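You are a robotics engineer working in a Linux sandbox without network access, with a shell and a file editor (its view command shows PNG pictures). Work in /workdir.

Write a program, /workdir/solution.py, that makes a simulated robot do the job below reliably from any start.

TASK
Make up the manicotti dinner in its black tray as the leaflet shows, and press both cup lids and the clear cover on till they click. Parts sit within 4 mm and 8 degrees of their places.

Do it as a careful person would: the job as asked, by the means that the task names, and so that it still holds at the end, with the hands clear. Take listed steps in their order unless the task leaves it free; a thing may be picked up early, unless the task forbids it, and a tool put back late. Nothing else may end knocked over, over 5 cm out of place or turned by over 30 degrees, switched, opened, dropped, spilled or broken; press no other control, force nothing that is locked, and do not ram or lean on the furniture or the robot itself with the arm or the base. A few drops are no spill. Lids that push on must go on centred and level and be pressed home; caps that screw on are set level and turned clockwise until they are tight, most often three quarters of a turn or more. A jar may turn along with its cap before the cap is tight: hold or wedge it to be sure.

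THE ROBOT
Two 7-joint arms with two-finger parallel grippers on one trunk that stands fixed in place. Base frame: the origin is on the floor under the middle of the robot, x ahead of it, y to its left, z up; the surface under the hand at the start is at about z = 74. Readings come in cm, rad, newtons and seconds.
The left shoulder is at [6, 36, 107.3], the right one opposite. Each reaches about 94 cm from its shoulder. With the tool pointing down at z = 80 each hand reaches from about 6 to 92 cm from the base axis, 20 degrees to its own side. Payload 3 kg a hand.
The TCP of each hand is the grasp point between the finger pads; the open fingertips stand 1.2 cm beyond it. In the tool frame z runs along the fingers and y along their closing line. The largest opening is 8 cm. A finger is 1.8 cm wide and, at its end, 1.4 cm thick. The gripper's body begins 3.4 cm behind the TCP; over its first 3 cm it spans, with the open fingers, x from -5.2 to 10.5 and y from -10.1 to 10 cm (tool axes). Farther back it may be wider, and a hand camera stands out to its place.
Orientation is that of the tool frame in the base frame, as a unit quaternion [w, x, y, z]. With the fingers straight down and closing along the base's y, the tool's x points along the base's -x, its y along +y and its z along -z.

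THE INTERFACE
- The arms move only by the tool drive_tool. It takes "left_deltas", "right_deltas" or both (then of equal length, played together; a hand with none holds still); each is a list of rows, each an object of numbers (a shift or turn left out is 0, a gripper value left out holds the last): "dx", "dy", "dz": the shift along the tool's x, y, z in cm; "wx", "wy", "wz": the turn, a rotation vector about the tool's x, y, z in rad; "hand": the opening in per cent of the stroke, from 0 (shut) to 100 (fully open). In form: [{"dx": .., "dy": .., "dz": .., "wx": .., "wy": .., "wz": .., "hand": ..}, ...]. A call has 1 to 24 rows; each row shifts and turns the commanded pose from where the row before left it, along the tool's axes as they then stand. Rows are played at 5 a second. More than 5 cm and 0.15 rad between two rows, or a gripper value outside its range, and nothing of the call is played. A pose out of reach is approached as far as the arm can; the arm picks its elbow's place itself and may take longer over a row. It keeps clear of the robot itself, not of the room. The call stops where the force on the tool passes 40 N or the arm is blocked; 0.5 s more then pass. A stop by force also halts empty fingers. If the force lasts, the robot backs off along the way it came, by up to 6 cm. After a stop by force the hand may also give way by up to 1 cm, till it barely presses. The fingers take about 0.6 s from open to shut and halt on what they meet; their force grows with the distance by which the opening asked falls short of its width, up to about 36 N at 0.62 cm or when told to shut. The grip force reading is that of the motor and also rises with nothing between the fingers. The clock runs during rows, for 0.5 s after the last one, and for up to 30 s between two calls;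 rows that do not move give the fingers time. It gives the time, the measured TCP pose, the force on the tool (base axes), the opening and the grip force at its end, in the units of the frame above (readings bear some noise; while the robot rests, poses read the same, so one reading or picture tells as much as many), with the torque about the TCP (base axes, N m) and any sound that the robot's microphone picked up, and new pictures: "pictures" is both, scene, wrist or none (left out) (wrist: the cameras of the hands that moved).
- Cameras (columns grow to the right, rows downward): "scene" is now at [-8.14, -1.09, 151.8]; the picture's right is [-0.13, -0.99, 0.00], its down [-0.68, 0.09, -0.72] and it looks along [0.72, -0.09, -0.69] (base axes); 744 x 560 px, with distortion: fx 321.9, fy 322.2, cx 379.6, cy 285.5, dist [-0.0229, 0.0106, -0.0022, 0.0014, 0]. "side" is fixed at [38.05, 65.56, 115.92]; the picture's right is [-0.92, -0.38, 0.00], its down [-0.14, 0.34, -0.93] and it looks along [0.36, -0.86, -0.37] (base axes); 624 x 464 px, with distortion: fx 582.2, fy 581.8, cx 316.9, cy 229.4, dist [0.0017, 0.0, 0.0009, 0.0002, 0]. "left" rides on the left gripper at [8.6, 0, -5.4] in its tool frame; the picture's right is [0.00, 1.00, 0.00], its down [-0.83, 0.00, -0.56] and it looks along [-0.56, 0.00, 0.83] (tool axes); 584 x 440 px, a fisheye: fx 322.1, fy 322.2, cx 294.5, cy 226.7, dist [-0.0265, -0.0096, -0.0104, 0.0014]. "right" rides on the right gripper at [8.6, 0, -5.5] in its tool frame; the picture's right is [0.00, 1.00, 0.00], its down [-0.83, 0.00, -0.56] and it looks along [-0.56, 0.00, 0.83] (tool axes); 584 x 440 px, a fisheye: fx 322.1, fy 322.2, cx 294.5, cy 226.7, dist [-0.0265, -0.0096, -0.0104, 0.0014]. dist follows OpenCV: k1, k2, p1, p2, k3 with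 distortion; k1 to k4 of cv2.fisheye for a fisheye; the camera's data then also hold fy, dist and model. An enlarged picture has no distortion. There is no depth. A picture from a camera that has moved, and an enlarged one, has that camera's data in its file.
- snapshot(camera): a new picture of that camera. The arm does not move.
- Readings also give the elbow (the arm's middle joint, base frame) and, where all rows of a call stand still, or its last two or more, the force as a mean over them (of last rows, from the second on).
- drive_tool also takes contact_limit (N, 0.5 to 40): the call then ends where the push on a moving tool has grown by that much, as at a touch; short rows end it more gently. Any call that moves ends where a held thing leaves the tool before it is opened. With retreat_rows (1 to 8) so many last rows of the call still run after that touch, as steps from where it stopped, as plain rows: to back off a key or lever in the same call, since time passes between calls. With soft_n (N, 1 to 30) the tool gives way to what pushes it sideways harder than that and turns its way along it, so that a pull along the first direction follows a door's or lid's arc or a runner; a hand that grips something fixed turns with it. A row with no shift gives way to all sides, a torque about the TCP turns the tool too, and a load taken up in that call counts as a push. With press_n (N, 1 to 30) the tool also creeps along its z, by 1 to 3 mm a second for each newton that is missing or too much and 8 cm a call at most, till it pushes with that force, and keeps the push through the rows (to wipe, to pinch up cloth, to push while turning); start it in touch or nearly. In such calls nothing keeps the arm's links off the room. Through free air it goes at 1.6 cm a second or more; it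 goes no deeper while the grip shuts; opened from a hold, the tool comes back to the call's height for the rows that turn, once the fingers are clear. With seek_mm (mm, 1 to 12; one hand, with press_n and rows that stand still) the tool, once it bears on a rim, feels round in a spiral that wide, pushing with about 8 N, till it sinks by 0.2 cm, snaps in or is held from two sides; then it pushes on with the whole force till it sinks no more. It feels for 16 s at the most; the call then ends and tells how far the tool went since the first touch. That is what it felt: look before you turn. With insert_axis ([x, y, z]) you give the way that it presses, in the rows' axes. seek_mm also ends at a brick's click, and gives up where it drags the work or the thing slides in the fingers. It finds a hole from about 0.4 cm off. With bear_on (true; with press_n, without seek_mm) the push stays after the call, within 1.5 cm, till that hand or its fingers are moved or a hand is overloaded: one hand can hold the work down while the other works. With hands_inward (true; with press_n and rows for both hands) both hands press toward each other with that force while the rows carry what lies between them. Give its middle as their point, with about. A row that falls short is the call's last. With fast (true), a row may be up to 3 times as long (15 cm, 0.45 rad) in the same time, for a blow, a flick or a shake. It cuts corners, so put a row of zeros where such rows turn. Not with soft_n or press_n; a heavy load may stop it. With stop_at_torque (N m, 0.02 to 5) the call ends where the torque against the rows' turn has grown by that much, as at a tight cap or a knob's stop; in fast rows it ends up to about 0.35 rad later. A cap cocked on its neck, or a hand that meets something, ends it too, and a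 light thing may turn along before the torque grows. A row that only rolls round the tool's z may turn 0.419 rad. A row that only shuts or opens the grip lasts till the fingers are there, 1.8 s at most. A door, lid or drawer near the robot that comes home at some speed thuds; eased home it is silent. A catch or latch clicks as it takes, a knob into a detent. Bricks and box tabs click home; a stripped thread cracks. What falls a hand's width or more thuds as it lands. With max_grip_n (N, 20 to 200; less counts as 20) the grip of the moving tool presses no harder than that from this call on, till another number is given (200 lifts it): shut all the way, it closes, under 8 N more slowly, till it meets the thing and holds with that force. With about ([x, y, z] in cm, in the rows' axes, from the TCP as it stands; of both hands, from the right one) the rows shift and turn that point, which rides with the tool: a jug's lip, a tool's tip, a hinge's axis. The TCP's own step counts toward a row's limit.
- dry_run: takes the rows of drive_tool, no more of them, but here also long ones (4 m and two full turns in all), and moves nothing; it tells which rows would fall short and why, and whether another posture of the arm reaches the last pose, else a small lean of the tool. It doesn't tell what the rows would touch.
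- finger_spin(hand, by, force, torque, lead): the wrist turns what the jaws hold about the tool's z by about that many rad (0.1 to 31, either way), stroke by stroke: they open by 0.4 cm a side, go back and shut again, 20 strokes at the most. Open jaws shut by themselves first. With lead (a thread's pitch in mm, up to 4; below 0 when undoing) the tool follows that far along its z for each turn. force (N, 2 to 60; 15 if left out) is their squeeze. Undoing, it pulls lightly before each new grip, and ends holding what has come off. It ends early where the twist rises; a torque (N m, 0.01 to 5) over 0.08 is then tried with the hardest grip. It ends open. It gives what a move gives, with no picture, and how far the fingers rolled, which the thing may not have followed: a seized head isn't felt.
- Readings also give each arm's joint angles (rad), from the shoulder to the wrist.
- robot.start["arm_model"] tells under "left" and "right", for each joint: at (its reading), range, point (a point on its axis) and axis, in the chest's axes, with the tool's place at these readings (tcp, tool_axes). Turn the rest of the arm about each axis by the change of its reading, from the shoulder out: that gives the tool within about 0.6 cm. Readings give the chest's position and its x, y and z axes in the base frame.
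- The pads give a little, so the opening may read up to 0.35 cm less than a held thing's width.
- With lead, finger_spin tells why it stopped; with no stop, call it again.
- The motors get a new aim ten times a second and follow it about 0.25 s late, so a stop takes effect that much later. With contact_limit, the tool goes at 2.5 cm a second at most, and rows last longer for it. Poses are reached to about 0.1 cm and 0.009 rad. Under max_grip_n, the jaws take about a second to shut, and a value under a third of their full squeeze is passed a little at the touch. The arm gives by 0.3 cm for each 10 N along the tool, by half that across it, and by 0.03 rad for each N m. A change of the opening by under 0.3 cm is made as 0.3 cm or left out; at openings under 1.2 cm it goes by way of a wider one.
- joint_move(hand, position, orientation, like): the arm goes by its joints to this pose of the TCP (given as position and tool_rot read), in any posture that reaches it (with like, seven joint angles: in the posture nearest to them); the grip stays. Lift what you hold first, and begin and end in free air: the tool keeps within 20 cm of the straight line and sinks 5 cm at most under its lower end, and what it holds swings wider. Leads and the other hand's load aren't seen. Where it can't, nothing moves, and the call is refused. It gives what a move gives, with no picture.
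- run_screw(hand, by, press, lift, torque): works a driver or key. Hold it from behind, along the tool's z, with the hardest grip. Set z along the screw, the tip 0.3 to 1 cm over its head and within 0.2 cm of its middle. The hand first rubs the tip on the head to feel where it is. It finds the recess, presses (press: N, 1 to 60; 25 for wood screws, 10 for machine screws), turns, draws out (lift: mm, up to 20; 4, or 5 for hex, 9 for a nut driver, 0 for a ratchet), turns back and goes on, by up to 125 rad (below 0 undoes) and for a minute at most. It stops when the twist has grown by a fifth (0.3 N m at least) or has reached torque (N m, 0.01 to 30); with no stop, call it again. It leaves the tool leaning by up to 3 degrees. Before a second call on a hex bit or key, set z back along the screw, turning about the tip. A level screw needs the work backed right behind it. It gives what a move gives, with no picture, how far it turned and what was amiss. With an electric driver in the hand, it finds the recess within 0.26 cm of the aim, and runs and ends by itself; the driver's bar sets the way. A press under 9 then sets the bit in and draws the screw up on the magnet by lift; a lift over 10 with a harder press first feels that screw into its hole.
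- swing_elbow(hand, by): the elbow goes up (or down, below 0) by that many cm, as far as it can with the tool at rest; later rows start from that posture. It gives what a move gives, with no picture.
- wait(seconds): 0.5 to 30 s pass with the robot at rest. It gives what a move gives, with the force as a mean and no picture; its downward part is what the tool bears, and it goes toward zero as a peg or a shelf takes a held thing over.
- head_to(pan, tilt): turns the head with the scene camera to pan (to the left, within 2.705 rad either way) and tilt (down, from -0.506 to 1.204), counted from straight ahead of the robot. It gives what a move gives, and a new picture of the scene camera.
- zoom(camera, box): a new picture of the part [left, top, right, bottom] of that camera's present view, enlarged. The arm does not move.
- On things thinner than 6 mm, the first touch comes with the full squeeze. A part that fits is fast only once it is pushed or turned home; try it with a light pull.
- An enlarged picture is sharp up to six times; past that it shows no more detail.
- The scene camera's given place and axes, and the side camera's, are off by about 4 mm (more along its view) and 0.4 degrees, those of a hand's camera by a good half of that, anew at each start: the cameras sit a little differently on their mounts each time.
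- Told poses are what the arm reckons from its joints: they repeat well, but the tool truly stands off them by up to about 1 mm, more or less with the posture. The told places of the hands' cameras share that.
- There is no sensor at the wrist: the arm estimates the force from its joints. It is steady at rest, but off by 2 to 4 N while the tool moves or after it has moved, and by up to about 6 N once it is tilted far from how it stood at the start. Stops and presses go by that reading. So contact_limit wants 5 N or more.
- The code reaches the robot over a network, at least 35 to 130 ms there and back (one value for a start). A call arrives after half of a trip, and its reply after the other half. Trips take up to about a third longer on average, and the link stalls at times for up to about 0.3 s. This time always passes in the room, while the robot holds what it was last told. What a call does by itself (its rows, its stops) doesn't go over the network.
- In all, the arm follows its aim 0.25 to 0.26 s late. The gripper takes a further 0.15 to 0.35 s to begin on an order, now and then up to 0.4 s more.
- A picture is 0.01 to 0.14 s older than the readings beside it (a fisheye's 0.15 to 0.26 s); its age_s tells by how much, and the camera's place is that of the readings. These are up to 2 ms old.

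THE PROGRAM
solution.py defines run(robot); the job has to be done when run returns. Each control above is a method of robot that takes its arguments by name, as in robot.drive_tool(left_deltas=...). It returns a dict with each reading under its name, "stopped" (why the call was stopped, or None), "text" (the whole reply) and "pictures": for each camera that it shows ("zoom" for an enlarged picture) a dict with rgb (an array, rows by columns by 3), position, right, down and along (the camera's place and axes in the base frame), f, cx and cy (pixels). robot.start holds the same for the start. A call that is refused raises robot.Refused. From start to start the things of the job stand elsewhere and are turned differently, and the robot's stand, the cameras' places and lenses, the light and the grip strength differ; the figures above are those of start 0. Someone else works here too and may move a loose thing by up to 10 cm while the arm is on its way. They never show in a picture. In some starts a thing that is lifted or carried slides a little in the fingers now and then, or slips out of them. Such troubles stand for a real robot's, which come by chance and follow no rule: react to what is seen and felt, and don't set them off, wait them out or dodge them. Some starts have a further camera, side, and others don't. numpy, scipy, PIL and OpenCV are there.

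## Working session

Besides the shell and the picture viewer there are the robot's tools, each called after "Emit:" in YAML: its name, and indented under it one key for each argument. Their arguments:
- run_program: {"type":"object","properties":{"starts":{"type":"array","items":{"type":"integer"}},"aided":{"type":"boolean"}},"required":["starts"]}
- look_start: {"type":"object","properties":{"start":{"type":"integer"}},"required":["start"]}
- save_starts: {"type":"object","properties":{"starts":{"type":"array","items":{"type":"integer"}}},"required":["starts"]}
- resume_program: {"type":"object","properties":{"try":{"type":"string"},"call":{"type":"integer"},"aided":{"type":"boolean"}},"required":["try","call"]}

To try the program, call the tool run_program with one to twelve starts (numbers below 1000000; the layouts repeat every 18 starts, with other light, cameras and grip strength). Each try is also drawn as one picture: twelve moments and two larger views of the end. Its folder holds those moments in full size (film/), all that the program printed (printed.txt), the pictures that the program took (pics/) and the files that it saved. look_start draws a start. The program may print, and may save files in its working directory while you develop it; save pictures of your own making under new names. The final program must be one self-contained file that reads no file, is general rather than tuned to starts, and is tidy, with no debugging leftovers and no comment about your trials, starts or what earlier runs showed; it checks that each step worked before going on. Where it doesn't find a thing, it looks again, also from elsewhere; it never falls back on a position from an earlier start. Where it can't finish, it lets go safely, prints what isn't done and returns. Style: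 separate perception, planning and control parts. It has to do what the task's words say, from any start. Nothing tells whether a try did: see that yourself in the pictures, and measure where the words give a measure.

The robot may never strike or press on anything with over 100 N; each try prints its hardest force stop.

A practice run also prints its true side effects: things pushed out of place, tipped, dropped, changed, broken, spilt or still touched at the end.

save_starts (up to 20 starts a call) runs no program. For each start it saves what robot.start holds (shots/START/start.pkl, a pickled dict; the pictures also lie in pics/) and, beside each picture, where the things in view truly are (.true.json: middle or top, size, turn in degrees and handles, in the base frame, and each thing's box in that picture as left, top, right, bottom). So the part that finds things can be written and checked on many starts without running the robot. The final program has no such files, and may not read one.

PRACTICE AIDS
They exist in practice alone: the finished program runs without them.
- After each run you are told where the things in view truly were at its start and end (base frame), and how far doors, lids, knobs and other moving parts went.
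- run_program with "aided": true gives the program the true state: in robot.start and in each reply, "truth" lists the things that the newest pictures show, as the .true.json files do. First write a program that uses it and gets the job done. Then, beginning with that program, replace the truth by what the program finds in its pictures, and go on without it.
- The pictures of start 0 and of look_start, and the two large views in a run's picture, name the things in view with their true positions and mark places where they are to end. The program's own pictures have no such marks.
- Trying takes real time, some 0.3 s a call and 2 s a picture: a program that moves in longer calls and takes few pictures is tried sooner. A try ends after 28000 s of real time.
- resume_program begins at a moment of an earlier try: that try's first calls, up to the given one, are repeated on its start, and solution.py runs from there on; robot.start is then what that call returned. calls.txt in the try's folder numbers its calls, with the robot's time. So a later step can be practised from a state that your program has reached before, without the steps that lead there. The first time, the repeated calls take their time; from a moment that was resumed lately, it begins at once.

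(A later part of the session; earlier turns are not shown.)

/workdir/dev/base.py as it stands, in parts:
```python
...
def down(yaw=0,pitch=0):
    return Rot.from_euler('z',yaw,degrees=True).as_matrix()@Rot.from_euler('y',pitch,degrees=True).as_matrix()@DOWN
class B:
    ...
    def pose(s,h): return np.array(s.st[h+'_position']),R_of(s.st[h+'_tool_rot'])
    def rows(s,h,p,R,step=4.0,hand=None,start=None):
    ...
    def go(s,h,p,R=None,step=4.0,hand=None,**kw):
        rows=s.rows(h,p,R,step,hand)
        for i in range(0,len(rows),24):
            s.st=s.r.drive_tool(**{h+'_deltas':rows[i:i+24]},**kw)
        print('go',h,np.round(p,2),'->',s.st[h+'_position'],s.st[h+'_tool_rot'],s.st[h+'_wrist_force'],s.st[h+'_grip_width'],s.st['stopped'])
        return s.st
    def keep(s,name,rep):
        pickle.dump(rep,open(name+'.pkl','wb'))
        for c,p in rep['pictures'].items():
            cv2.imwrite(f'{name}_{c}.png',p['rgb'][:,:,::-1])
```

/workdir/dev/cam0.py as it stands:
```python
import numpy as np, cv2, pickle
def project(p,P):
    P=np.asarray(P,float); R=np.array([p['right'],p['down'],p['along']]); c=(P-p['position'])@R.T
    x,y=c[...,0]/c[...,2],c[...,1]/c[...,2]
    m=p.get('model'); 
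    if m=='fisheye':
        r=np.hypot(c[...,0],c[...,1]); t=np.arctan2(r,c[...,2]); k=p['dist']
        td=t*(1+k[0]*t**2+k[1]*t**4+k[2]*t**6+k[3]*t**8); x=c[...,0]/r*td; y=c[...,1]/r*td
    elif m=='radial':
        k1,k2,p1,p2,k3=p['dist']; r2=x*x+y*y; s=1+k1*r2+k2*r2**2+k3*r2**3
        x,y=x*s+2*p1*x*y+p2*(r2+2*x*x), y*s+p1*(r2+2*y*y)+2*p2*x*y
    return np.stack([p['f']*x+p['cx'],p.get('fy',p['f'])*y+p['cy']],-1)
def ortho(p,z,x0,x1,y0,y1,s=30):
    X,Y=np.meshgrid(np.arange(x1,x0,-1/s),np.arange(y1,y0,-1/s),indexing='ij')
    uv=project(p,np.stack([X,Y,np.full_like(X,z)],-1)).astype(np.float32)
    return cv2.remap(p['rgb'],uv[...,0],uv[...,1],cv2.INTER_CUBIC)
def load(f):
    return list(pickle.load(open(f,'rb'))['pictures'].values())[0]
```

View /workdir/v/a.png

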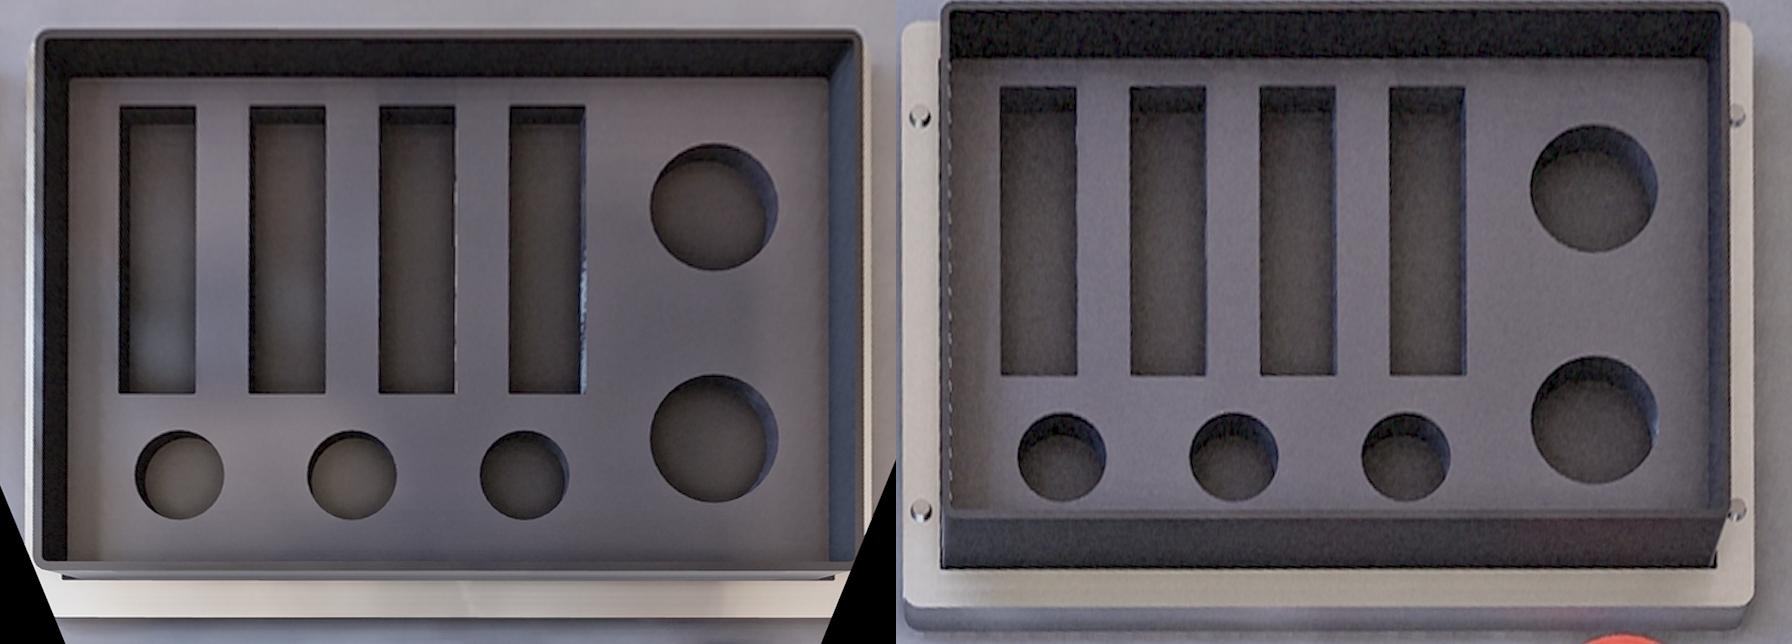

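```bash
cd /workdir; cat dev/base.py > solution.py; cat >> solution.py <<'EOF'
def long_row(p0,R0,p,R):
    d=R0.T@(np.array(p)-p0); w=Rot.from_matrix(R0.T@R).as_rotvec()
    return dict(zip(('dx','dy','dz','wx','wy','wz'),map(float,[*d,*w])))
def run(robot):
    b=B(robot)
    b.go('left',[55,35,100],down())
    b.go('right',[55,-30,100],down())
    for h,y,pitch in (('left',13,0),('left',13,10),('right',-3.5,0),('right',-3.5,10)):
        p0,R0=b.pose(h); rows=[long_row(p0,R0,[76,y,77.2],down(0,-pitch))]
        p0=np.array([76,y,77.2]);R0=down(0,-pitch)
        for i in range(12): rows.append(long_row(p0,R0,p0+[1,0,0],R0))
        r=robot.dry_run(**{h+'_deltas':rows}); print(h,y,pitch,r)
    views={'right':[([74,-14,92],0,0),([72,-14,86],0,0),([76,-20,86],-40,0),([76,-10,86],40,0),([77.6,-14,88],-90,0),([68,-14,94],0,15),([77.6,-14,88],90,0)]}
    for i,(p,yaw,pitch) in enumerate(views['right']):
        b.go('right',p,down(yaw,pitch)) if abs(yaw)<90 or yaw<0 else (b.go('right',[70,-14,94],down(0)),b.go('right',p,down(yaw,pitch)))
        b.st=robot.wait(seconds=0.5); print(b.st['right_joint angles'])
        r=robot.snapshot(camera='right'); r['state']={k:v for k,v in b.st.items() if k!='pictures'}; b.keep(f'cal{i}',r)
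    b.go('right',[55,-20,100],down(0))
    b.go('left',[55,10,100],down(0))
    b.go('left',[55,14,92],Rot.from_euler('x',-55,degrees=True).as_matrix()@down(-90))
    r=robot.snapshot(camera='left'); b.keep('hand',r)
    r=robot.zoom(camera='left',box=[120,20,470,370]); b.keep('handz',r)
    b.go('left',[55,30,100],down(-90))
    b.go('right',[55,-20,100],down(90))
    r=robot.snapshot(camera='scene'); b.keep('sc',r)
    r=robot.snapshot(camera='side'); b.keep('sd',r)
EOF
```

```text
(no output)
```

Emit:
run_program:
  starts: [0]

```text
start 0: the program ran to its end; ended at 47 s after 37 calls; force stops 0; side effects: none; picture: runs/003_start0/film.png
truly, at the start (base frame, cm): frozen cheese manicotti middle [80.3, 22.9, 76.6], turned -89.0 degrees; frozen spinach manicotti middle [79.9, 12.5, 76.6], turned -96.0 degrees; frozen cheese manicotti middle [80.1, 17.7, 76.6], turned -90.0 degrees; frozen spinach manicotti middle [79.7, 7.3, 76.6], turned -94.0 degrees; frozen meatball middle [69.0, 22.3, 76.9], turned -92.0 degrees; frozen meatball middle [69.3, 15.5, 76.9], turned -42.0 degrees; frozen meatball middle [68.5, 8.7, 76.9], turned 8.0 degrees; marinara portion cup middle [60.6, 20.6, 77.0], turned -92.0 degrees; pesto portion cup middle [60.2, 11.0, 77.0], turned -92.0 degrees; portion cup lid middle [62.2, -15.4, 74.5], turned -86.0 degrees; portion cup lid middle [63.3, -24.5, 74.5], turned -93.0 degrees; dome cover middle [71.5, -44.1, 76.6], turned 6.0 degrees; prep board middle [72.2, 15.4, 74.6], turned -92.0 degrees; dinner tray middle [77.6, -14.0, 75.3], turned -90.0 degrees
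truly, at the end (base frame, cm): frozen cheese manicotti middle [80.3, 22.9, 76.6], turned -89.0 degrees; frozen spinach manicotti middle [79.9, 12.5, 76.6], turned -96.0 degrees; frozen cheese manicotti middle [80.1, 17.7, 76.6], turned -90.0 degrees; frozen spinach manicotti middle [79.7, 7.3, 76.6], turned -94.0 degrees; frozen meatball middle [69.0, 22.3, 76.9], turned -92.0 degrees; frozen meatball middle [69.3, 15.5, 76.9], turned -42.0 degrees; frozen meatball middle [68.5, 8.7, 76.9], turned 8.0 degrees; marinara portion cup middle [60.6, 20.6, 77.0], turned -92.0 degrees; pesto portion cup middle [60.2, 11.0, 77.0], turned -92.0 degrees; portion cup lid middle [62.2, -15.4, 74.5], turned -86.0 degrees; portion cup lid middle [63.3, -24.5, 74.5], turned -93.0 degrees; dome cover middle [71.5, -44.1, 76.6], turned 6.0 degrees; prep board middle [72.2, 15.4, 74.6], turned -92.0 degrees; dinner tray middle [77.6, -14.0, 75.3], turned -90.0 degrees
pped': None, 'text': 'right hand would fall short: row 5, 6, 7, 8, 9, 10, 11, 12, 13 (row 5: the arm is stretched; short by 0.9 cm and 0.0 rad; no clear posture reaches the last pose from here)', 'right hand would fall short': 'row 5, 6, 7, 8, 9, 10, 11, 12, 13 (row 5: the arm is stretched; short by 0.9 cm and 0.0 rad; no clear posture reaches the last pose from here)', 'pictures': {}}
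right -3.5 10 {'stopped': None, 'text': 'right hand would fall short: row 8, 9, 10, 11, 12, 13 (row 8: the arm is stretched; short by 0.6 cm and 0.0 rad; no clear posture reaches the last pose from here)', 'right hand would fall short': 'row 8, 9, 10, 11, 12, 13 (row 8: the arm is stretched; short by 0.6 cm and 0.0 rad; no clear posture reaches the last pose from here)', 'pictures': {}}
go right [ 74 -14  92] -> [74.12, -14.0, 92.09] [0.0, 0.001, 1.0, -0.003] [-0.1, 1.8, -1.2] 8.01 None
[0.248, 0.672, 0.082, 1.482, -0.065, 0.988, 0.349]
go right [ 72 -14  86] -> [71.98, -14.0, 86.05] [0.002, 0.001, 1.0, -0.002] [1.7, 0.5, -0.6] 8.01 None
[0.257, 0.698, 0.079, 1.604, -0.072, 0.84, 0.367]
go right [ 76 -20  86] -> [75.96, -19.96, 85.91] [-0.004, 0.342, 0.94, 0.002] [0.0, 2.2, 0.0] 8.01 None
[0.269, 0.773, -0.056, 1.471, 0.058, 0.904, 0.887]
go right [ 76 -10  86] -> [76.05, -10.0, 85.95] [-0.002, -0.34, 0.941, -0.003] [0.3, 0.4, -1.5] 8.01 None
[0.218, 0.885, 0.194, 1.285, -0.185, 0.993, -0.244]
go right [ 77.6 -14.   88. ] -> [77.57, -14.07, 88.0] [-0.001, 0.707, 0.707, 0.002] [0.8, 0.6, -1.7] 8.01 None
[0.44, 0.855, -0.204, 1.285, 0.185, 1.016, 1.775]
go right [ 68 -14  94] -> [68.06, -14.03, 93.87] [-0.132, -0.001, 0.991, -0.001] [1.1, -0.3, -1.3] 8.01 None
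[0.243, 0.623, 0.098, 1.475, 0.028, 1.297, 0.321]
go right [ 70 -14  94] -> [69.97, -13.94, 94.13] [0.004, 0.001, 1.0, 0.0] [-0.1, -0.4, -0.4] 8.01 None
go right [ 77.6 -14.   88. ] -> [77.62, -13.97, 87.85] [0.001, 0.708, -0.706, -0.002] [1.0, -0.3, -0.6] 8.01 None
[0.086, 0.878, 0.307, 1.269, -0.272, 1.038, -1.145]
go right [ 55 -20 100] -> [54.95, -19.99, 100.07] [0.001, 0.002, 1.0, -0.001] [1.6, -0.8, -1.6] 8.01 None
go left [ 55  10 100] -> [54.96, 9.96, 99.99] [0.0, 0.0, 1.0, 0.002] [0.1, 1.4, -0.3] 8.01 None
go left [55 14 92] -> [54.98, 14.05, 92.01] [0.329, 0.626, 0.626, -0.328] [1.8, 0.1, 1.4] 8.01 None
go left [ 55  30 100] -> [55.07, 30.0, 100.04] [0.0, 0.707, 0.707, 0.003] [-0.1, -0.4, -0.5] 8.01 None
go right [ 55 -20 100] -> [55.01, -20.06, 100.06] [-0.001, -0.705, 0.709, 0.001] [0.5, 0.5, -0.7] 8.01 None
```

```bash
cd /workdir; head -4 runs/003_start0/printed.txt | cut -c1-230; python3 -c "
import cv2,numpy as np
d='runs/003_start0/'
def L(n,h=500):
    im=cv2.imread(d+n); return cv2.resize(im,(int(im.shape[1]*h/im.shape[0]),h))
a=np.hstack([L('handz_zoom.png'),L('sd_side.png')]); b=np.hstack([L('cal1_right.png'),L('cal4_right.png')])
w=max(a.shape[1],b.shape[1]); P=lambda x:np.pad(x,((0,0),(0,w-x.shape[1]),(0,0)))
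cv2.imwrite('v/a.png',np.vstack([P(a),P(b)]))
"
```

```text
go left [ 55  35 100] -> [54.97, 35.03, 99.99] [-0.001, 0.001, 1.0, -0.002] [-1.4, -0.3, -0.6] 8.01 None
go right [ 55 -30 100] -> [54.95, -30.03, 99.94] [-0.001, -0.001, 1.0, 0.001] [1.7, 0.4, -0.3] 8.01 None
left 13 0 {'stopped': None, 'text': 'left hand would fall short: row 9, 10, 11, 12, 13 (row 9: the arm is stretched; short by 1.2 cm and 0.0 rad; no clear posture reaches the last pose from here)', 'left hand would fall short': 'r
left 13 10 {'stopped': None, 'text': 'left hand would fall short: row 12, 13 (row 12: the arm is stretched; short by 1.0 cm and 0.0 rad; no clear posture reaches the last pose from here)', 'left hand would fall short': 'row 12, 13
```

View /workdir/v/a.png

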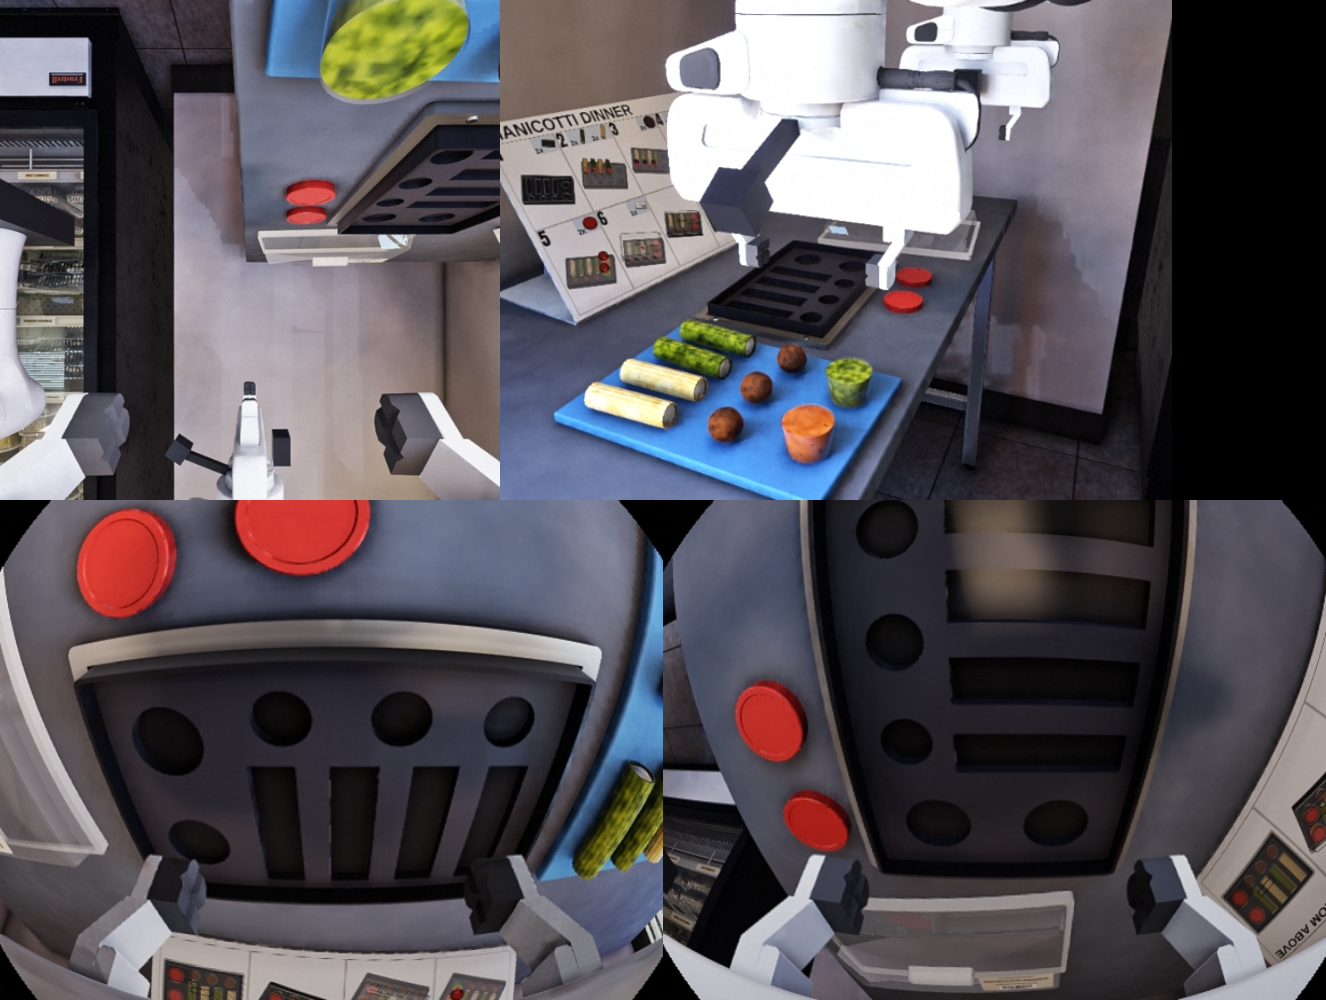

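```bash
cd /workdir; cat > dev/traycal.py <<'EOF'
import sys; sys.path.insert(0,'dev')
from cam0 import *
from base import R_of, Rot
from scipy.optimize import least_squares
from scipy.ndimage import map_coordinates, gaussian_filter
d='runs/003_start0/'
reps=[pickle.load(open(d+f'cal{i}.pkl','rb')) for i in range(7)]
pics=[r['pictures']['right'] for r in reps]
logs=[gaussian_filter(np.log(p['rgb'].astype(float).mean(2)+6),0.7) for p in pics]
def corrected(p,c):
    R=np.array([p['right'],p['down'],p['along']]); q=dict(p)
    q['position']=p['position']+c[:3]@R
    q['right'],q['down'],q['along']=Rot.from_rotvec(c[3:6]).as_matrix()@R
    return q
names='deck su sp sv sw sl bu bp bv br cu cv0 cv1 cr'.split()
g0=np.array([1.4,-10.3,4.6,2.45,2.74,10.2,-9.55,6.1,-5.55,1.58,9.45,4.0,-4.2,2.27])
def model(g):
    deck,su,sp,sv,sw,sl,bu,bp,bv,br,cu,cv0,cv1,cr=g
    P=[];N=[]
    for i in range(4):
        for s in(-1,1):
            for t in np.linspace(-.45,.45,14): P.append([su+sp*i+s*sw/2,sv+t*sl]);N.append([s,0])
            for t in np.linspace(-.35,.35,5): P.append([su+sp*i+t*sw,sv+s*sl/2]);N.append([0,s])
    for c,r in [((bu+bp*i,bv),br) for i in range(3)]+[((cu,cv0),cr),((cu,cv1),cr)]:
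        for a in np.linspace(0,2*np.pi,24,endpoint=False): n=np.array([np.cos(a),np.sin(a)]);P.append(c+r*n);N.append(n)
    P=np.array(P);N=np.array(N,float)
    W=lambda A,o:np.stack([A[:,1]+77.6*o,-A[:,0]-14*o,np.full(len(A),(74+deck)*o)],1)
    return W(P,1),W(N,0)
x=np.r_[g0,np.zeros(6),np.zeros(21)]
for w in (8,5,3,2):
    P,N=model(x[:14]); obs=[]
    for k,(p,L) in enumerate(zip(pics,logs)):
        q=corrected(p,x[14:20]); Pk=P+x[20+3*k:23+3*k]; uv=project(q,Pk); T=np.cross(N,[0,0,1]); t=project(q,Pk+0.01*T)-uv; t/=np.linalg.norm(t,axis=1)[:,None]
        n=np.stack([t[:,1],-t[:,0]],1); n*=np.sign(((project(q,Pk+0.01*N)-uv)*n).sum(1))[:,None]
        o=np.arange(-w-1,w+1.01,0.25)
        S=uv[:,None,None]+o[None,:,None,None]*n[:,None,None]+np.arange(-2,3)[None,None,:,None]*t[:,None,None]
        pr=map_coordinates(L,[S[...,1],S[...,0]],order=3,mode='nearest').mean(2); gr=(pr[:,8:]-pr[:,:-8]); oo=o[4:-4]
        j=gr.argmax(1); ok=(gr.max(1)>0.1)&(uv[:,0]>10)&(uv[:,0]<574)&(uv[:,1]>8)&(uv[:,1]<310)&(j>0)&(j<len(oo)-1)
        obs.append((ok,uv+oo[j][:,None]*n,n))
    def res(x):
        P,_=model(x[:14])
        return np.concatenate([((project(corrected(p,x[14:20]),P[ok]+x[20+3*k:23+3*k])-m[ok])*n[ok]).sum(1) for k,(p,(ok,m,n)) in enumerate(zip(pics,obs))]+[x[20:]/0.01])
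    s=least_squares(res,x,loss='soft_l1',f_scale=0.3,x_scale='jac'); x=s.x
    print(w,len(s.fun),np.median(abs(s.fun)))
print(dict(zip(names,np.round(x[:14],3).tolist()))); print(np.round(x[14:17],3),np.round(np.degrees(x[17:20]),3)); print(np.round(x[20:].reshape(-1,3),3))
EOF
python3 dev/traycal.py
```

```text
8 1651 0.156238326076571
5 1647 0.18616831659263605
3 1642 0.22288857158424677
2 1613 0.19337408214756238
{'deck': 1.188, 'su': -10.245, 'sp': 4.598, 'sv': 2.635, 'sw': 2.706, 'sl': 10.249, 'bu': -9.446, 'bp': 6.097, 'bv': -5.376, 'br': 1.563, 'cu': 9.451, 'cv0': 4.124, 'cv1': -4.076, 'cr': 2.257}
[-0.085 -0.077  0.377] [ 0.297 -0.129 -0.017]
[[-0.002  0.009 -0.004]
 [ 0.007 -0.008  0.028]
 [ 0.002 -0.01   0.016]
 [-0.002  0.006 -0.004]
 [-0.001  0.008  0.   ]
 [-0.    -0.001 -0.   ]
 [ 0.    -0.002 -0.001]]
```

```bash
cd /workdir; cat >> dev/base.py <<'EOF'
def short(st,h): return (st[h+'_position'],st[h+'_tool_rot'],st[h+'_wrist_force'],st[h+'_grip_width'],st[h+'_grasp_force'],st['stopped'],{k:v for k,v in st.items() if 'sound' in k})
def grip(b,h,w,n=4,**kw):
    b.st=b.r.drive_tool(**{h+'_deltas':[{'hand':w/8*100}]+[{}]*(n-1)},**kw); print('grip',w,*short(b.st,h)); return b.st
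def snap(b,h,name,names=None):
    r=b.r.snapshot(camera=h); r['state']={k:v for k,v in b.st.items() if k!='pictures'}; b.keep(name,r)
    for t in r.get('truth',[]):
        if names and names in t['name']: print('    ',name,t['name'],t['centre'],t['yaw'],t['tilt'],t['foot_top_z'])
    return r
EOF
cat dev/base.py > solution.py; cat >> solution.py <<'EOF'
def run(robot):
    b=B(robot)
    b.go('right',[72,-23.5,85],down(),hand=0)
    for i in range(2):
        b.st=robot.drive_tool(right_deltas=[{}]); print('zero',*short(b.st,'right'))
    for d in (0.05,0.05,0.05,-0.05,-0.05,0.1,-0.1,0.2):
        b.st=robot.drive_tool(right_deltas=[{'dy':d}]); print('dy',d,*short(b.st,'right'))
    for i in range(3): b.go('right',[77.6,-23.5,77.5],down())
    b.go('right',[77.6,-23.5,75.6],down(),step=0.2,contact_limit=5); print(b.st['text'])
    b.st=robot.wait(seconds=0.5); print('wait',*short(b.st,'right'))
    b.go('right',[77.6,-23.5,85],down())
    b.go('right',[60,-35,95],down(),hand=50)
    # left picks manicotti
    a=np.radians(-4); ax=np.array([np.cos(a),np.sin(a),0]); c=np.array([79.7,7.3,76.55]); R=down(-4,-8)
    g=c-3.2*ax+[0,0,0.75]
    b.go('left',g+[0,0,5],R,hand=48); b.go('left',g+[0,0,2],R); snap(b,'left','m0')
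    b.go('left',g,R,step=0.5,contact_limit=6)
    grip(b,'left',0,max_grip_n=20); print(b.st['text']); snap(b,'left','m1','spinach')
    b.go('left',g+[0,0,4],R,step=1); snap(b,'left','m2','spinach')
    t=np.array([80.2-3.2,-3.75,74.2+1.35+0.75]); R=down(0,-8)
    b.go('left',t+[0,0,5],R,step=2); b.go('left',t+[0,0,1.6],R,step=1); b.go('left',t+[0,0,1.6],R,step=1); snap(b,'left','m3','spinach')
    b.go('left',t,R,step=0.3,contact_limit=5); snap(b,'left','m4','spinach')
    grip(b,'left',3.2); snap(b,'left','m5','spinach')
    b.go('left',t+[0,0,5],R,step=1); snap(b,'left','m6','spinach')
    b.go('left',[62,30,90],down())
    t[2]=76.5; R=down()
    b.go('right',t+[0,0,5],R,hand=41); b.go('right',t+[0,0,2],R); b.go('right',t+[0,0,2],R); snap(b,'right','m7','spinach')
    b.go('right',t,R,step=0.4,contact_limit=5)
    grip(b,'right',0,max_grip_n=20); snap(b,'right','m8','spinach')
    b.go('right',t+[0,0,3],R,step=1); snap(b,'right','m9','spinach')
    t[1]-=3*4.6
    b.go('right',t+[0,0,3],R,step=2); b.go('right',t+[0,0,1.6],R,step=1); b.go('right',t+[0,0,1.6],R,step=1); snap(b,'right','m10','spinach')
    b.go('right',t,R,step=0.3,contact_limit=5); snap(b,'right','m11','spinach')
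    grip(b,'right',3.2)
    b.go('right',t+[0,0,5],R,step=1); snap(b,'right','m12','spinach')
EOF
```

```text
(no output)
```

Emit:
run_program:
  starts: [0]
  aided: true

```text
start 0: the program ran to its end; ended at 61 s after 55 calls; force stops 0; side effects: none; picture: runs/004_start0/film.png
truly, at the start (base frame, cm): frozen cheese manicotti middle [80.3, 22.9, 76.6], turned -89.0 degrees; frozen spinach manicotti middle [79.9, 12.5, 76.6], turned -96.0 degrees; frozen cheese manicotti middle [80.1, 17.7, 76.6], turned -90.0 degrees; frozen spinach manicotti middle [79.7, 7.3, 76.6], turned -94.0 degrees; frozen meatball middle [69.0, 22.3, 76.9], turned -92.0 degrees; frozen meatball middle [69.3, 15.5, 76.9], turned -42.0 degrees; frozen meatball middle [68.5, 8.7, 76.9], turned 8.0 degrees; marinara portion cup middle [60.6, 20.6, 77.0], turned -92.0 degrees; pesto portion cup middle [60.2, 11.0, 77.0], turned -92.0 degrees; portion cup lid middle [62.2, -15.4, 74.5], turned -86.0 degrees; portion cup lid middle [63.3, -24.5, 74.5], turned -93.0 degrees; dome cover middle [71.5, -44.1, 76.6], turned 6.0 degrees; prep board middle [72.2, 15.4, 74.6], turned -92.0 degrees; dinner tray middle [77.6, -14.0, 75.3], turned -90.0 degrees
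truly, at the end (base frame, cm): frozen cheese manicotti middle [80.3, 22.9, 76.6], turned -89.0 degrees; frozen spinach manicotti middle [79.9, 12.5, 76.6], turned -96.0 degrees; frozen cheese manicotti middle [80.1, 17.7, 76.6], turned -90.0 degrees; frozen spinach manicotti middle [80.3, -17.5, 75.8], turned -90.0 degrees; frozen meatball middle [69.0, 22.3, 76.9], turned -92.0 degrees; frozen meatball middle [69.3, 15.5, 76.9], turned -42.0 degrees; frozen meatball middle [68.5, 8.7, 76.9], turned 8.0 degrees; marinara portion cup middle [60.6, 20.6, 77.0], turned -92.0 degrees; pesto portion cup middle [60.2, 11.0, 77.0], turned -92.0 degrees; portion cup lid middle [62.2, -15.4, 74.5], turned -86.0 degrees; portion cup lid middle [63.3, -24.5, 74.5], turned -93.0 degrees; dome cover middle [71.5, -44.1, 76.6], turned 6.0 degrees; dinner tray middle [77.7, -13.9, 75.3], turned -90.0 degrees; prep board middle [72.2, 15.4, 74.6], turned -92.0 degrees; manicotti dinner leaflet middle [109.5, -13.9, 87.3], turned -97.0 degrees
76.95, -3.76, 81.3] [0.071, 0.0, 0.997, 0.001] [-0.1, -0.4, -0.5] 3.17 None
     m6 frozen spinach manicotti [79.9, 12.5, 76.6] -96.0 0 [75.2, 77.9]
     m6 frozen spinach manicotti [80.3, -3.5, 75.8] -90.0 0 [74.4, 77.1]
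go left [62 30 90] -> [61.99, 30.08, 89.91] [0.002, 0.002, 1.0, -0.002] [0.0, -0.2, -1.1] 3.17 None
go right [77.   -3.75 81.5 ] -> [76.97, -3.73, 81.49] [0.0, -0.001, 1.0, -0.001] [0.6, 1.2, 1.6] 3.3 None
go right [77.   -3.75 78.5 ] -> [77.0, -3.81, 78.55] [0.001, -0.001, 1.0, -0.001] [1.1, -0.2, 0.0] 3.3 None
go right [77.   -3.75 78.5 ] -> [76.99, -3.71, 78.4] [0.0, -0.001, 1.0, -0.001] [0.1, -0.1, 0.1] 3.3 None
     m7 frozen spinach manicotti [79.9, 12.5, 76.6] -96.0 0 [75.2, 77.9]
     m7 frozen spinach manicotti [80.3, -3.5, 75.8] -90.0 0 [74.4, 77.1]
go right [77.   -3.75 76.5 ] -> [76.95, -3.73, 76.54] [0.0, 0.004, 1.0, 0.004] [-0.3, -1.3, 0.2] 3.3 None
grip 0 [76.95, -3.73, 76.55] [0.001, 0.004, 1.0, 0.004] [-0.1, -1.3, 0.2] 2.65 17.9 None {}
     m8 frozen spinach manicotti [79.9, 12.5, 76.6] -96.0 0 [75.2, 77.9]
     m8 frozen spinach manicotti [80.3, -3.7, 75.8] -90.0 0 [74.4, 77.1]
go right [77.   -3.75 79.5 ] -> [76.98, -3.8, 79.45] [-0.001, -0.001, 1.0, -0.002] [2.0, -0.1, -1.3] 2.65 None
     m9 frozen spinach manicotti [79.9, 12.5, 76.6] -96.0 0 [75.2, 77.9]
     m9 frozen spinach manicotti [80.3, -3.7, 78.7] -89.0 1 [77.3, 80.1]
go right [ 77.   -17.55  79.5 ] -> [77.02, -17.49, 79.55] [-0.001, -0.001, 1.0, -0.002] [1.3, 0.7, -1.4] 2.65 None
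go right [ 77.   -17.55  78.1 ] -> [77.03, -17.59, 78.01] [-0.001, -0.001, 1.0, 0.003] [2.5, 0.6, 0.1] 2.65 None
go right [ 77.   -17.55  78.1 ] -> [77.05, -17.51, 78.14] [0.003, 0.003, 1.0, -0.002] [1.9, 0.5, -1.0] 2.65 None
     m10 frozen spinach manicotti [79.9, 12.5, 76.6] -96.0 0 [75.2, 77.9]
     m10 frozen spinach manicotti [80.4, -17.4, 77.4] -90.0 1 [76.0, 78.8]
go right [ 77.   -17.55  76.5 ] -> [76.97, -17.57, 76.57] [-0.001, -0.001, 1.0, 0.004] [0.0, 0.3, 1.6] 2.65 None
     m11 frozen spinach manicotti [79.9, 12.5, 76.6] -96.0 0 [75.2, 77.9]
     m11 frozen spinach manicotti [80.3, -17.5, 75.8] -90.0 0 [74.4, 77.1]
grip 3.2 [76.96, -17.56, 76.57] [-0.001, -0.001, 1.0, 0.004] [-0.2, 0.6, 1.4] 3.17 0.0 None {}
go right [ 77.   -17.55  81.5 ] -> [76.97, -17.55, 81.49] [-0.002, -0.001, 1.0, -0.001] [2.3, 0.8, -1.1] 3.17 None
     m12 frozen spinach manicotti [79.9, 12.5, 76.6] -96.0 0 [75.2, 77.9]
     m12 frozen spinach manicotti [80.3, -17.5, 75.8] -90.0 0 [74.4, 77.1]
```

```bash
cd /workdir; cat runs/004_start0/printed.txt | grep -v "79.9, 12.5" | grep -v -E "joint angles|elbow|chest|head pan" | cut -c1-220
```

```text
go right [ 72.  -23.5  85. ] -> [71.95, -23.49, 85.04] [0.0, 0.0, 1.0, 0.0] [0.6, 0.4, 0.4] 0.0 None
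zero [71.94, -23.5, 85.01] [0.001, 0.0, 1.0, 0.0] [0.3, -0.2, 0.2] 0.0 23.6 None {}
zero [71.94, -23.5, 85.0] [0.001, 0.0, 1.0, 0.0] [0.3, -0.2, 0.3] 0.0 23.7 None {}
dy 0.05 [71.97, -23.4, 85.02] [0.001, 0.0, 1.0, 0.0] [0.5, -0.9, 0.9] 0.0 24.4 None {}
dy 0.05 [71.97, -23.41, 85.02] [0.001, 0.0, 1.0, 0.0] [0.6, -0.8, 0.9] 0.0 23.9 None {}
dy 0.05 [71.96, -23.31, 85.01] [0.001, 0.0, 1.0, 0.0] [1.1, -1.4, 1.0] 0.0 24.4 None {}
dy -0.05 [71.96, -23.43, 84.98] [0.001, 0.0, 1.0, 0.0] [1.3, -1.1, 1.5] 0.0 23.6 None {}
dy -0.05 [71.96, -23.42, 84.98] [0.001, 0.0, 1.0, 0.0] [1.4, -1.2, 1.4] 0.0 23.7 None {}
dy 0.1 [71.98, -23.31, 84.99] [0.001, 0.0, 1.0, 0.0] [1.1, -1.0, 1.0] 0.0 24.0 None {}
dy -0.1 [72.03, -23.45, 84.97] [0.001, 0.0, 1.0, 0.0] [0.5, 1.3, 0.5] 0.0 24.6 None {}
dy 0.2 [71.97, -23.24, 84.97] [0.001, 0.0, 1.0, 0.0] [1.4, 0.5, -0.7] 0.0 23.5 None {}
go right [ 77.6 -23.5  77.5] -> [77.67, -23.55, 77.62] [0.0, 0.0, 1.0, 0.0] [0.4, 0.5, -0.3] 0.0 None
go right [ 77.6 -23.5  77.5] -> [77.58, -23.48, 77.39] [-0.001, 0.0, 1.0, 0.0] [1.8, 0.3, -1.0] 0.0 None
go right [ 77.6 -23.5  77.5] -> [77.6, -23.48, 77.52] [0.0, 0.0, 1.0, 0.0] [1.8, 0.6, -2.1] 0.0 None
go right [ 77.6 -23.5  75.6] -> [77.55, -23.5, 76.4] [-0.001, 0.0, 1.0, 0.0] [0.2, 1.4, 0.9] 0.0 stopped in row 8 (right hand): the force on the tool changed by as much as was asked; the commanded pose now lies on the ro
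time_s: 15.4
left_position: [48.68, 17.35, 100.65]
left_tool_rot: [0.0, 0.0, 1.0, 0.0]
left_wrist_force: [0.1, -0.4, 0.8]
left_ft_torque: [0.08, 0.12, -0.11]
left_grip_width: 8.01
left_grasp_force: 0.2
right_position: [77.55, -23.5, 76.4]
right_tool_rot: [-0.001, 0.0, 1.0, 0.0]
right_wrist_force: [0.2, 1.4, 0.9]
right_ft_torque: [-0.09, -0.08, 0.3]
right_grip_width: 0.0
right_grasp_force: 24.0
right joints allow a turn about the tool's z of: [2.094, -4.189]
stopped in row 8 (right hand): the force on the tool changed by as much as was asked; the commanded pose now lies on the row's line, as far along as the tool got
wait [77.56, -23.5, 76.4] [-0.001, 0.0, 1.0, 0.0] [0.2, 1.2, 1.0] 0.0 23.9 None {}
go right [ 77.6 -23.5  85. ] -> [77.6, -23.45, 84.89] [-0.001, 0.0, 1.0, 0.0] [0.3, 0.6, -1.9] 0.0 None
go right [ 60 -35  95] -> [59.92, -35.0, 95.08] [0.002, -0.001, 1.0, 0.001] [0.8, 2.2, -1.0] 4.0 None
go left [76.51  7.52 82.3 ] -> [76.48, 7.48, 82.24] [0.068, 0.036, 0.997, -0.001] [-1.5, 0.1, 0.2] 3.85 None
go left [76.51  7.52 79.3 ] -> [76.58, 7.57, 79.34] [0.071, 0.035, 0.997, -0.005] [0.0, -0.4, 0.3] 3.85 None
go left [76.51  7.52 77.3 ] -> [76.53, 7.5, 77.32] [0.071, 0.035, 0.997, -0.001] [-0.6, 0.9, 0.7] 3.85 None
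grip 0 [76.53, 7.5, 77.32] [0.072, 0.035, 0.997, -0.001] [-0.7, 0.7, 0.9] 2.65 18.3 None {}
time_s: 27.2
left_position: [76.53, 7.5, 77.32]
left_tool_rot: [0.072, 0.035, 0.997, -0.001]
left_wrist_force: [-0.7, 0.7, 0.9]
left_mean force: [-0.74, 0.87, 0.99]
left_ft_torque: [-0.18, -0.11, 0.05]
left_grip_width: 2.65
left_grasp_force: 18.3
right_position: [59.95, -34.99, 94.99]
right_tool_rot: [0.002, -0.001, 1.0, 0.001]
right_wrist_force: [0.6, -0.6, -0.5]
right_mean force: [0.67, -0.55, -0.65]
right_ft_torque: [-0.02, 0.04, 0.17]
right_grip_width: 4.0
right_grasp_force: 0.0
left joints allow a turn about the tool's z of: [4.363, -1.92]
     m1 frozen spinach manicotti [79.7, 7.3, 76.6] -94.0 0 [75.2, 77.9]
go left [76.51  7.52 81.3 ] -> [76.45, 7.55, 81.33] [0.067, 0.035, 0.997, -0.001] [-0.2, 1.3, -1.0] 2.65 None
     m2 frozen spinach manicotti [79.6, 7.3, 80.5] -94.0 0 [79.1, 81.9]
go left [77.   -3.75 81.3 ] -> [77.09, -3.68, 81.34] [0.073, -0.002, 0.997, -0.002] [-0.6, 1.8, -1.0] 2.65 None
go left [77.   -3.75 77.9 ] -> [77.0, -3.78, 77.98] [0.067, -0.001, 0.998, -0.002] [-0.4, 1.0, -0.8] 2.65 None
go left [77.   -3.75 77.9 ] -> [76.95, -3.78, 77.78] [0.072, 0.0, 0.997, 0.002] [-0.1, 0.9, -0.9] 2.65 None
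     m3 frozen spinach manicotti [80.2, -3.8, 77.0] -90.0 0 [75.7, 78.4]
go left [77.   -3.75 76.3 ] -> [77.03, -3.78, 76.55] [0.072, 0.0, 0.997, 0.001] [-0.4, 0.8, 0.2] 2.65 stopped in row 5 (left hand): the force on the tool changed by as much as was asked; the commanded pose now lies on th
     m4 frozen spinach manicotti [80.2, -3.8, 75.8] -90.0 0 [74.4, 77.1]
grip 3.2 [77.07, -3.68, 76.55] [0.067, 0.0, 0.998, 0.001] [-0.5, 0.9, -0.6] 3.17 0.1 None {}
     m5 frozen spinach manicotti [80.3, -3.5, 75.7] -90.0 0 [74.4, 77.1]
go left [77.   -3.75 81.3 ] -> [76.95, -3.76, 81.3] [0.071, 0.0, 0.997, 0.001] [-0.1, -0.4, -0.5] 3.17 None
     m6 frozen spinach manicotti [80.3, -3.5, 75.8] -90.0 0 [74.4, 77.1]
go left [62 30 90] -> [61.99, 30.08, 89.91] [0.002, 0.002, 1.0, -0.002] [0.0, -0.2, -1.1] 3.17 None
go right [77.   -3.75 81.5 ] -> [76.97, -3.73, 81.49] [0.0, -0.001, 1.0, -0.001] [0.6, 1.2, 1.6] 3.3 None
go right [77.   -3.75 78.5 ] -> [77.0, -3.81, 78.55] [0.001, -0.001, 1.0, -0.001] [1.1, -0.2, 0.0] 3.3 None
go right [77.   -3.75 78.5 ] -> [76.99, -3.71, 78.4] [0.0, -0.001, 1.0, -0.001] [0.1, -0.1, 0.1] 3.3 None
     m7 frozen spinach manicotti [80.3, -3.5, 75.8] -90.0 0 [74.4, 77.1]
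go right [77.   -3.75 76.5 ] -> [76.95, -3.73, 76.54] [0.0, 0.004, 1.0, 0.004] [-0.3, -1.3, 0.2] 3.3 None
grip 0 [76.95, -3.73, 76.55] [0.001, 0.004, 1.0, 0.004] [-0.1, -1.3, 0.2] 2.65 17.9 None {}
     m8 frozen spinach manicotti [80.3, -3.7, 75.8] -90.0 0 [74.4, 77.1]
go right [77.   -3.75 79.5 ] -> [76.98, -3.8, 79.45] [-0.001, -0.001, 1.0, -0.002] [2.0, -0.1, -1.3] 2.65 None
     m9 frozen spinach manicotti [80.3, -3.7, 78.7] -89.0 1 [77.3, 80.1]
go right [ 77.   -17.55  79.5 ] -> [77.02, -17.49, 79.55] [-0.001, -0.001, 1.0, -0.002] [1.3, 0.7, -1.4] 2.65 None
go right [ 77.   -17.55  78.1 ] -> [77.03, -17.59, 78.01] [-0.001, -0.001, 1.0, 0.003] [2.5, 0.6, 0.1] 2.65 None
go right [ 77.   -17.55  78.1 ] -> [77.05, -17.51, 78.14] [0.003, 0.003, 1.0, -0.002] [1.9, 0.5, -1.0] 2.65 None
     m10 frozen spinach manicotti [80.4, -17.4, 77.4] -90.0 1 [76.0, 78.8]
go right [ 77.   -17.55  76.5 ] -> [76.97, -17.57, 76.57] [-0.001, -0.001, 1.0, 0.004] [0.0, 0.3, 1.6] 2.65 None
     m11 frozen spinach manicotti [80.3, -17.5, 75.8] -90.0 0 [74.4, 77.1]
grip 3.2 [76.96, -17.56, 76.57] [-0.001, -0.001, 1.0, 0.004] [-0.2, 0.6, 1.4] 3.17 0.0 None {}
go right [ 77.   -17.55  81.5 ] -> [76.97, -17.55, 81.49] [-0.002, -0.001, 1.0, -0.001] [2.3, 0.8, -1.1] 3.17 None
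     m12 frozen spinach manicotti [80.3, -17.5, 75.8] -90.0 0 [74.4, 77.1]
```

```bash
cd /workdir; cat >> dev/base.py <<'EOF'
class C(B):
    def __init__(s,robot):
        B.__init__(s,robot); s.cmd={h:B.pose(s,h) for h in ('left','right')}
    def go(s,h,p,R=None,step=4.0,hand=None,quiet=True,**kw):
        p0,R0=s.cmd[h]; p=np.array(p,float); R=R0 if R is None else R
        rows=s.rows(h,p,R,step,hand,start=s.cmd[h])
        for i in range(0,len(rows),24):
            s.st=s.r.drive_tool(**{h+'_deltas':rows[i:i+24]},**kw)
            if s.st['stopped']: break
        m,Rm=s.pose(h)
        if s.st['stopped']:
            d=p-p0; s.cmd[h]=(p0+d*((m-p0)@d)/(d@d),R)
        else: s.cmd[h]=(p,R)
        extra=[l for l in s.st['text'].split('\n') if not any(l.startswith(k) for k in ('time_s','left_','right_','left joints','right joints','chest','head','stopped in row'))]
        if not quiet or s.st['stopped'] or extra: print('go',h,np.round(p,2),'->',np.round(m-p,2),s.st[h+'_wrist_force'],s.st[h+'_grip_width'],(s.st['stopped'] or '')[:60],extra)
        return s.st
def T(st,name,near):
    return min((t for t in st['truth'] if name in t['name']),key=lambda t:np.hypot(t['centre'][0]-near[0],t['centre'][1]-near[1]))
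def show(b,h,tag,name):
    r=snap(b,h,tag)
    try: t=T(r,name,b.pose(h)[0]); print('    ',tag,t['name'],t['centre'],t['yaw'],t['tilt'],t['foot_top_z'])
    except ValueError: pass
def say(b,h,tag):
    extra=[l for l in b.st['text'].split('\n') if not any(l.startswith(k) for k in ('time_s','left_','right_','left joints','right joints','chest','head'))]
    print(tag,*short(b.st,h)[:5],extra)
EOF
cat dev/base.py > solution.py; cat >> solution.py <<'EOF'
def run(robot):
    b=C(robot); up=np.array([0,0,1.]); S=robot.start; R=down(); h='right'
    b.go('left',[50,50,100],down())
    def carry(tag,name,src,dst,w,hover,lift=4,rel=None):
        src=np.array(src,float); dst=np.array(dst,float)
        b.go(h,[*src[:2],84],R,hand=min(100,(w+1.6)/8*100)); b.go(h,src+3*up,R); show(b,h,tag+'0',name)
        b.go(h,src,R,step=0.5,contact_limit=5,quiet=False); grip(b,h,0,max_grip_n=20); show(b,h,tag+'1',name)
        b.go(h,[*src[:2],83.5],R,step=1.5); b.go(h,[*dst[:2],83.5],R,step=3); b.go(h,dst+hover*up,R,step=1,quiet=False); show(b,h,tag+'2',name)
        b.go(h,dst-0.3*up,R,step=0.2,contact_limit=5,quiet=False); show(b,h,tag+'3',name)
        if rel: rel()
        grip(b,h,w+0.5); b.go(h,dst+3*up,R,step=1); show(b,h,tag+'4',name)
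    carry('b','meatball',[68.5,8.7,77.1],[72.2,-16.75,76.4],3.7,1.5)
    carry('c','pesto',[60.2,11,78.8],[73.5,-23.45,78.0],5.2,1.4)
    carry('d','marinara',[60.6,20.6,78.8],[81.7,-23.45,78.0],5.2,1.4)
    def press(dst,z,tag,name):
        b.go(h,[*dst,z+2.5],R); grip(b,h,0); b.go(h,[*dst,z],R,step=0.2,contact_limit=5,quiet=False)
        for f in (8,14,20,28):
            b.st=robot.drive_tool(right_deltas=[{}]*10,press_n=f); say(b,h,f'press {f}')
        b.cmd[h]=(b.pose(h)[0],R); b.go(h,[*dst,z+3],R); grip(b,h,8); show(b,h,tag,name)
    carry('e','lid',[62.2,-15.4,75.32],[73.5,-23.45,78.45],5.8,1.4); press([73.5,-23.45],79.2,'e5','lid')
    def rel():
        for f in (8,14,20):
            b.st=robot.drive_tool(right_deltas=[{}]*10,press_n=f); say(b,h,f'held press {f}')
        b.cmd[h]=(b.pose(h)[0],R)
    carry('f','lid',[63.3,-24.5,75.32],[81.7,-23.45,78.45],5.8,1.4,rel=rel); press([81.7,-23.45],79.2,'f5','lid')
    R=down(6); src=np.array([71.5,-44.1,79.15])
    b.go(h,[*src[:2],86],R,hand=60); show(b,h,'g0','cover'); b.go(h,src,R,step=0.5,contact_limit=5,quiet=False); grip(b,h,0,max_grip_n=25); show(b,h,'g1','cover')
    b.go(h,src+6*up,R,step=1.5); show(b,h,'g2','cover')
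    R=down(-90); dst=np.array([77.6,-14,81.2]); b.go(h,dst+4*up,R,step=2); show(b,h,'g3','cover'); print(b.st['text'])
    b.go(h,dst+1.2*up,R,step=1,quiet=False); show(b,h,'g4','cover'); b.keep('g4s',robot.zoom(camera='scene',box=[325,210,449,303]))
    b.go(h,dst-0.5*up,R,step=0.2,contact_limit=5,quiet=False); show(b,h,'g5','cover')
    for f in (8,14,20,28):
        b.st=robot.drive_tool(right_deltas=[{}]*10,press_n=f); say(b,h,f'held press {f}')
    b.cmd[h]=(b.pose(h)[0],R); show(b,h,'g6','cover'); grip(b,h,4); b.go(h,dst+8*up,R); show(b,h,'g7','cover')
EOF
```

```text
(no output)
```

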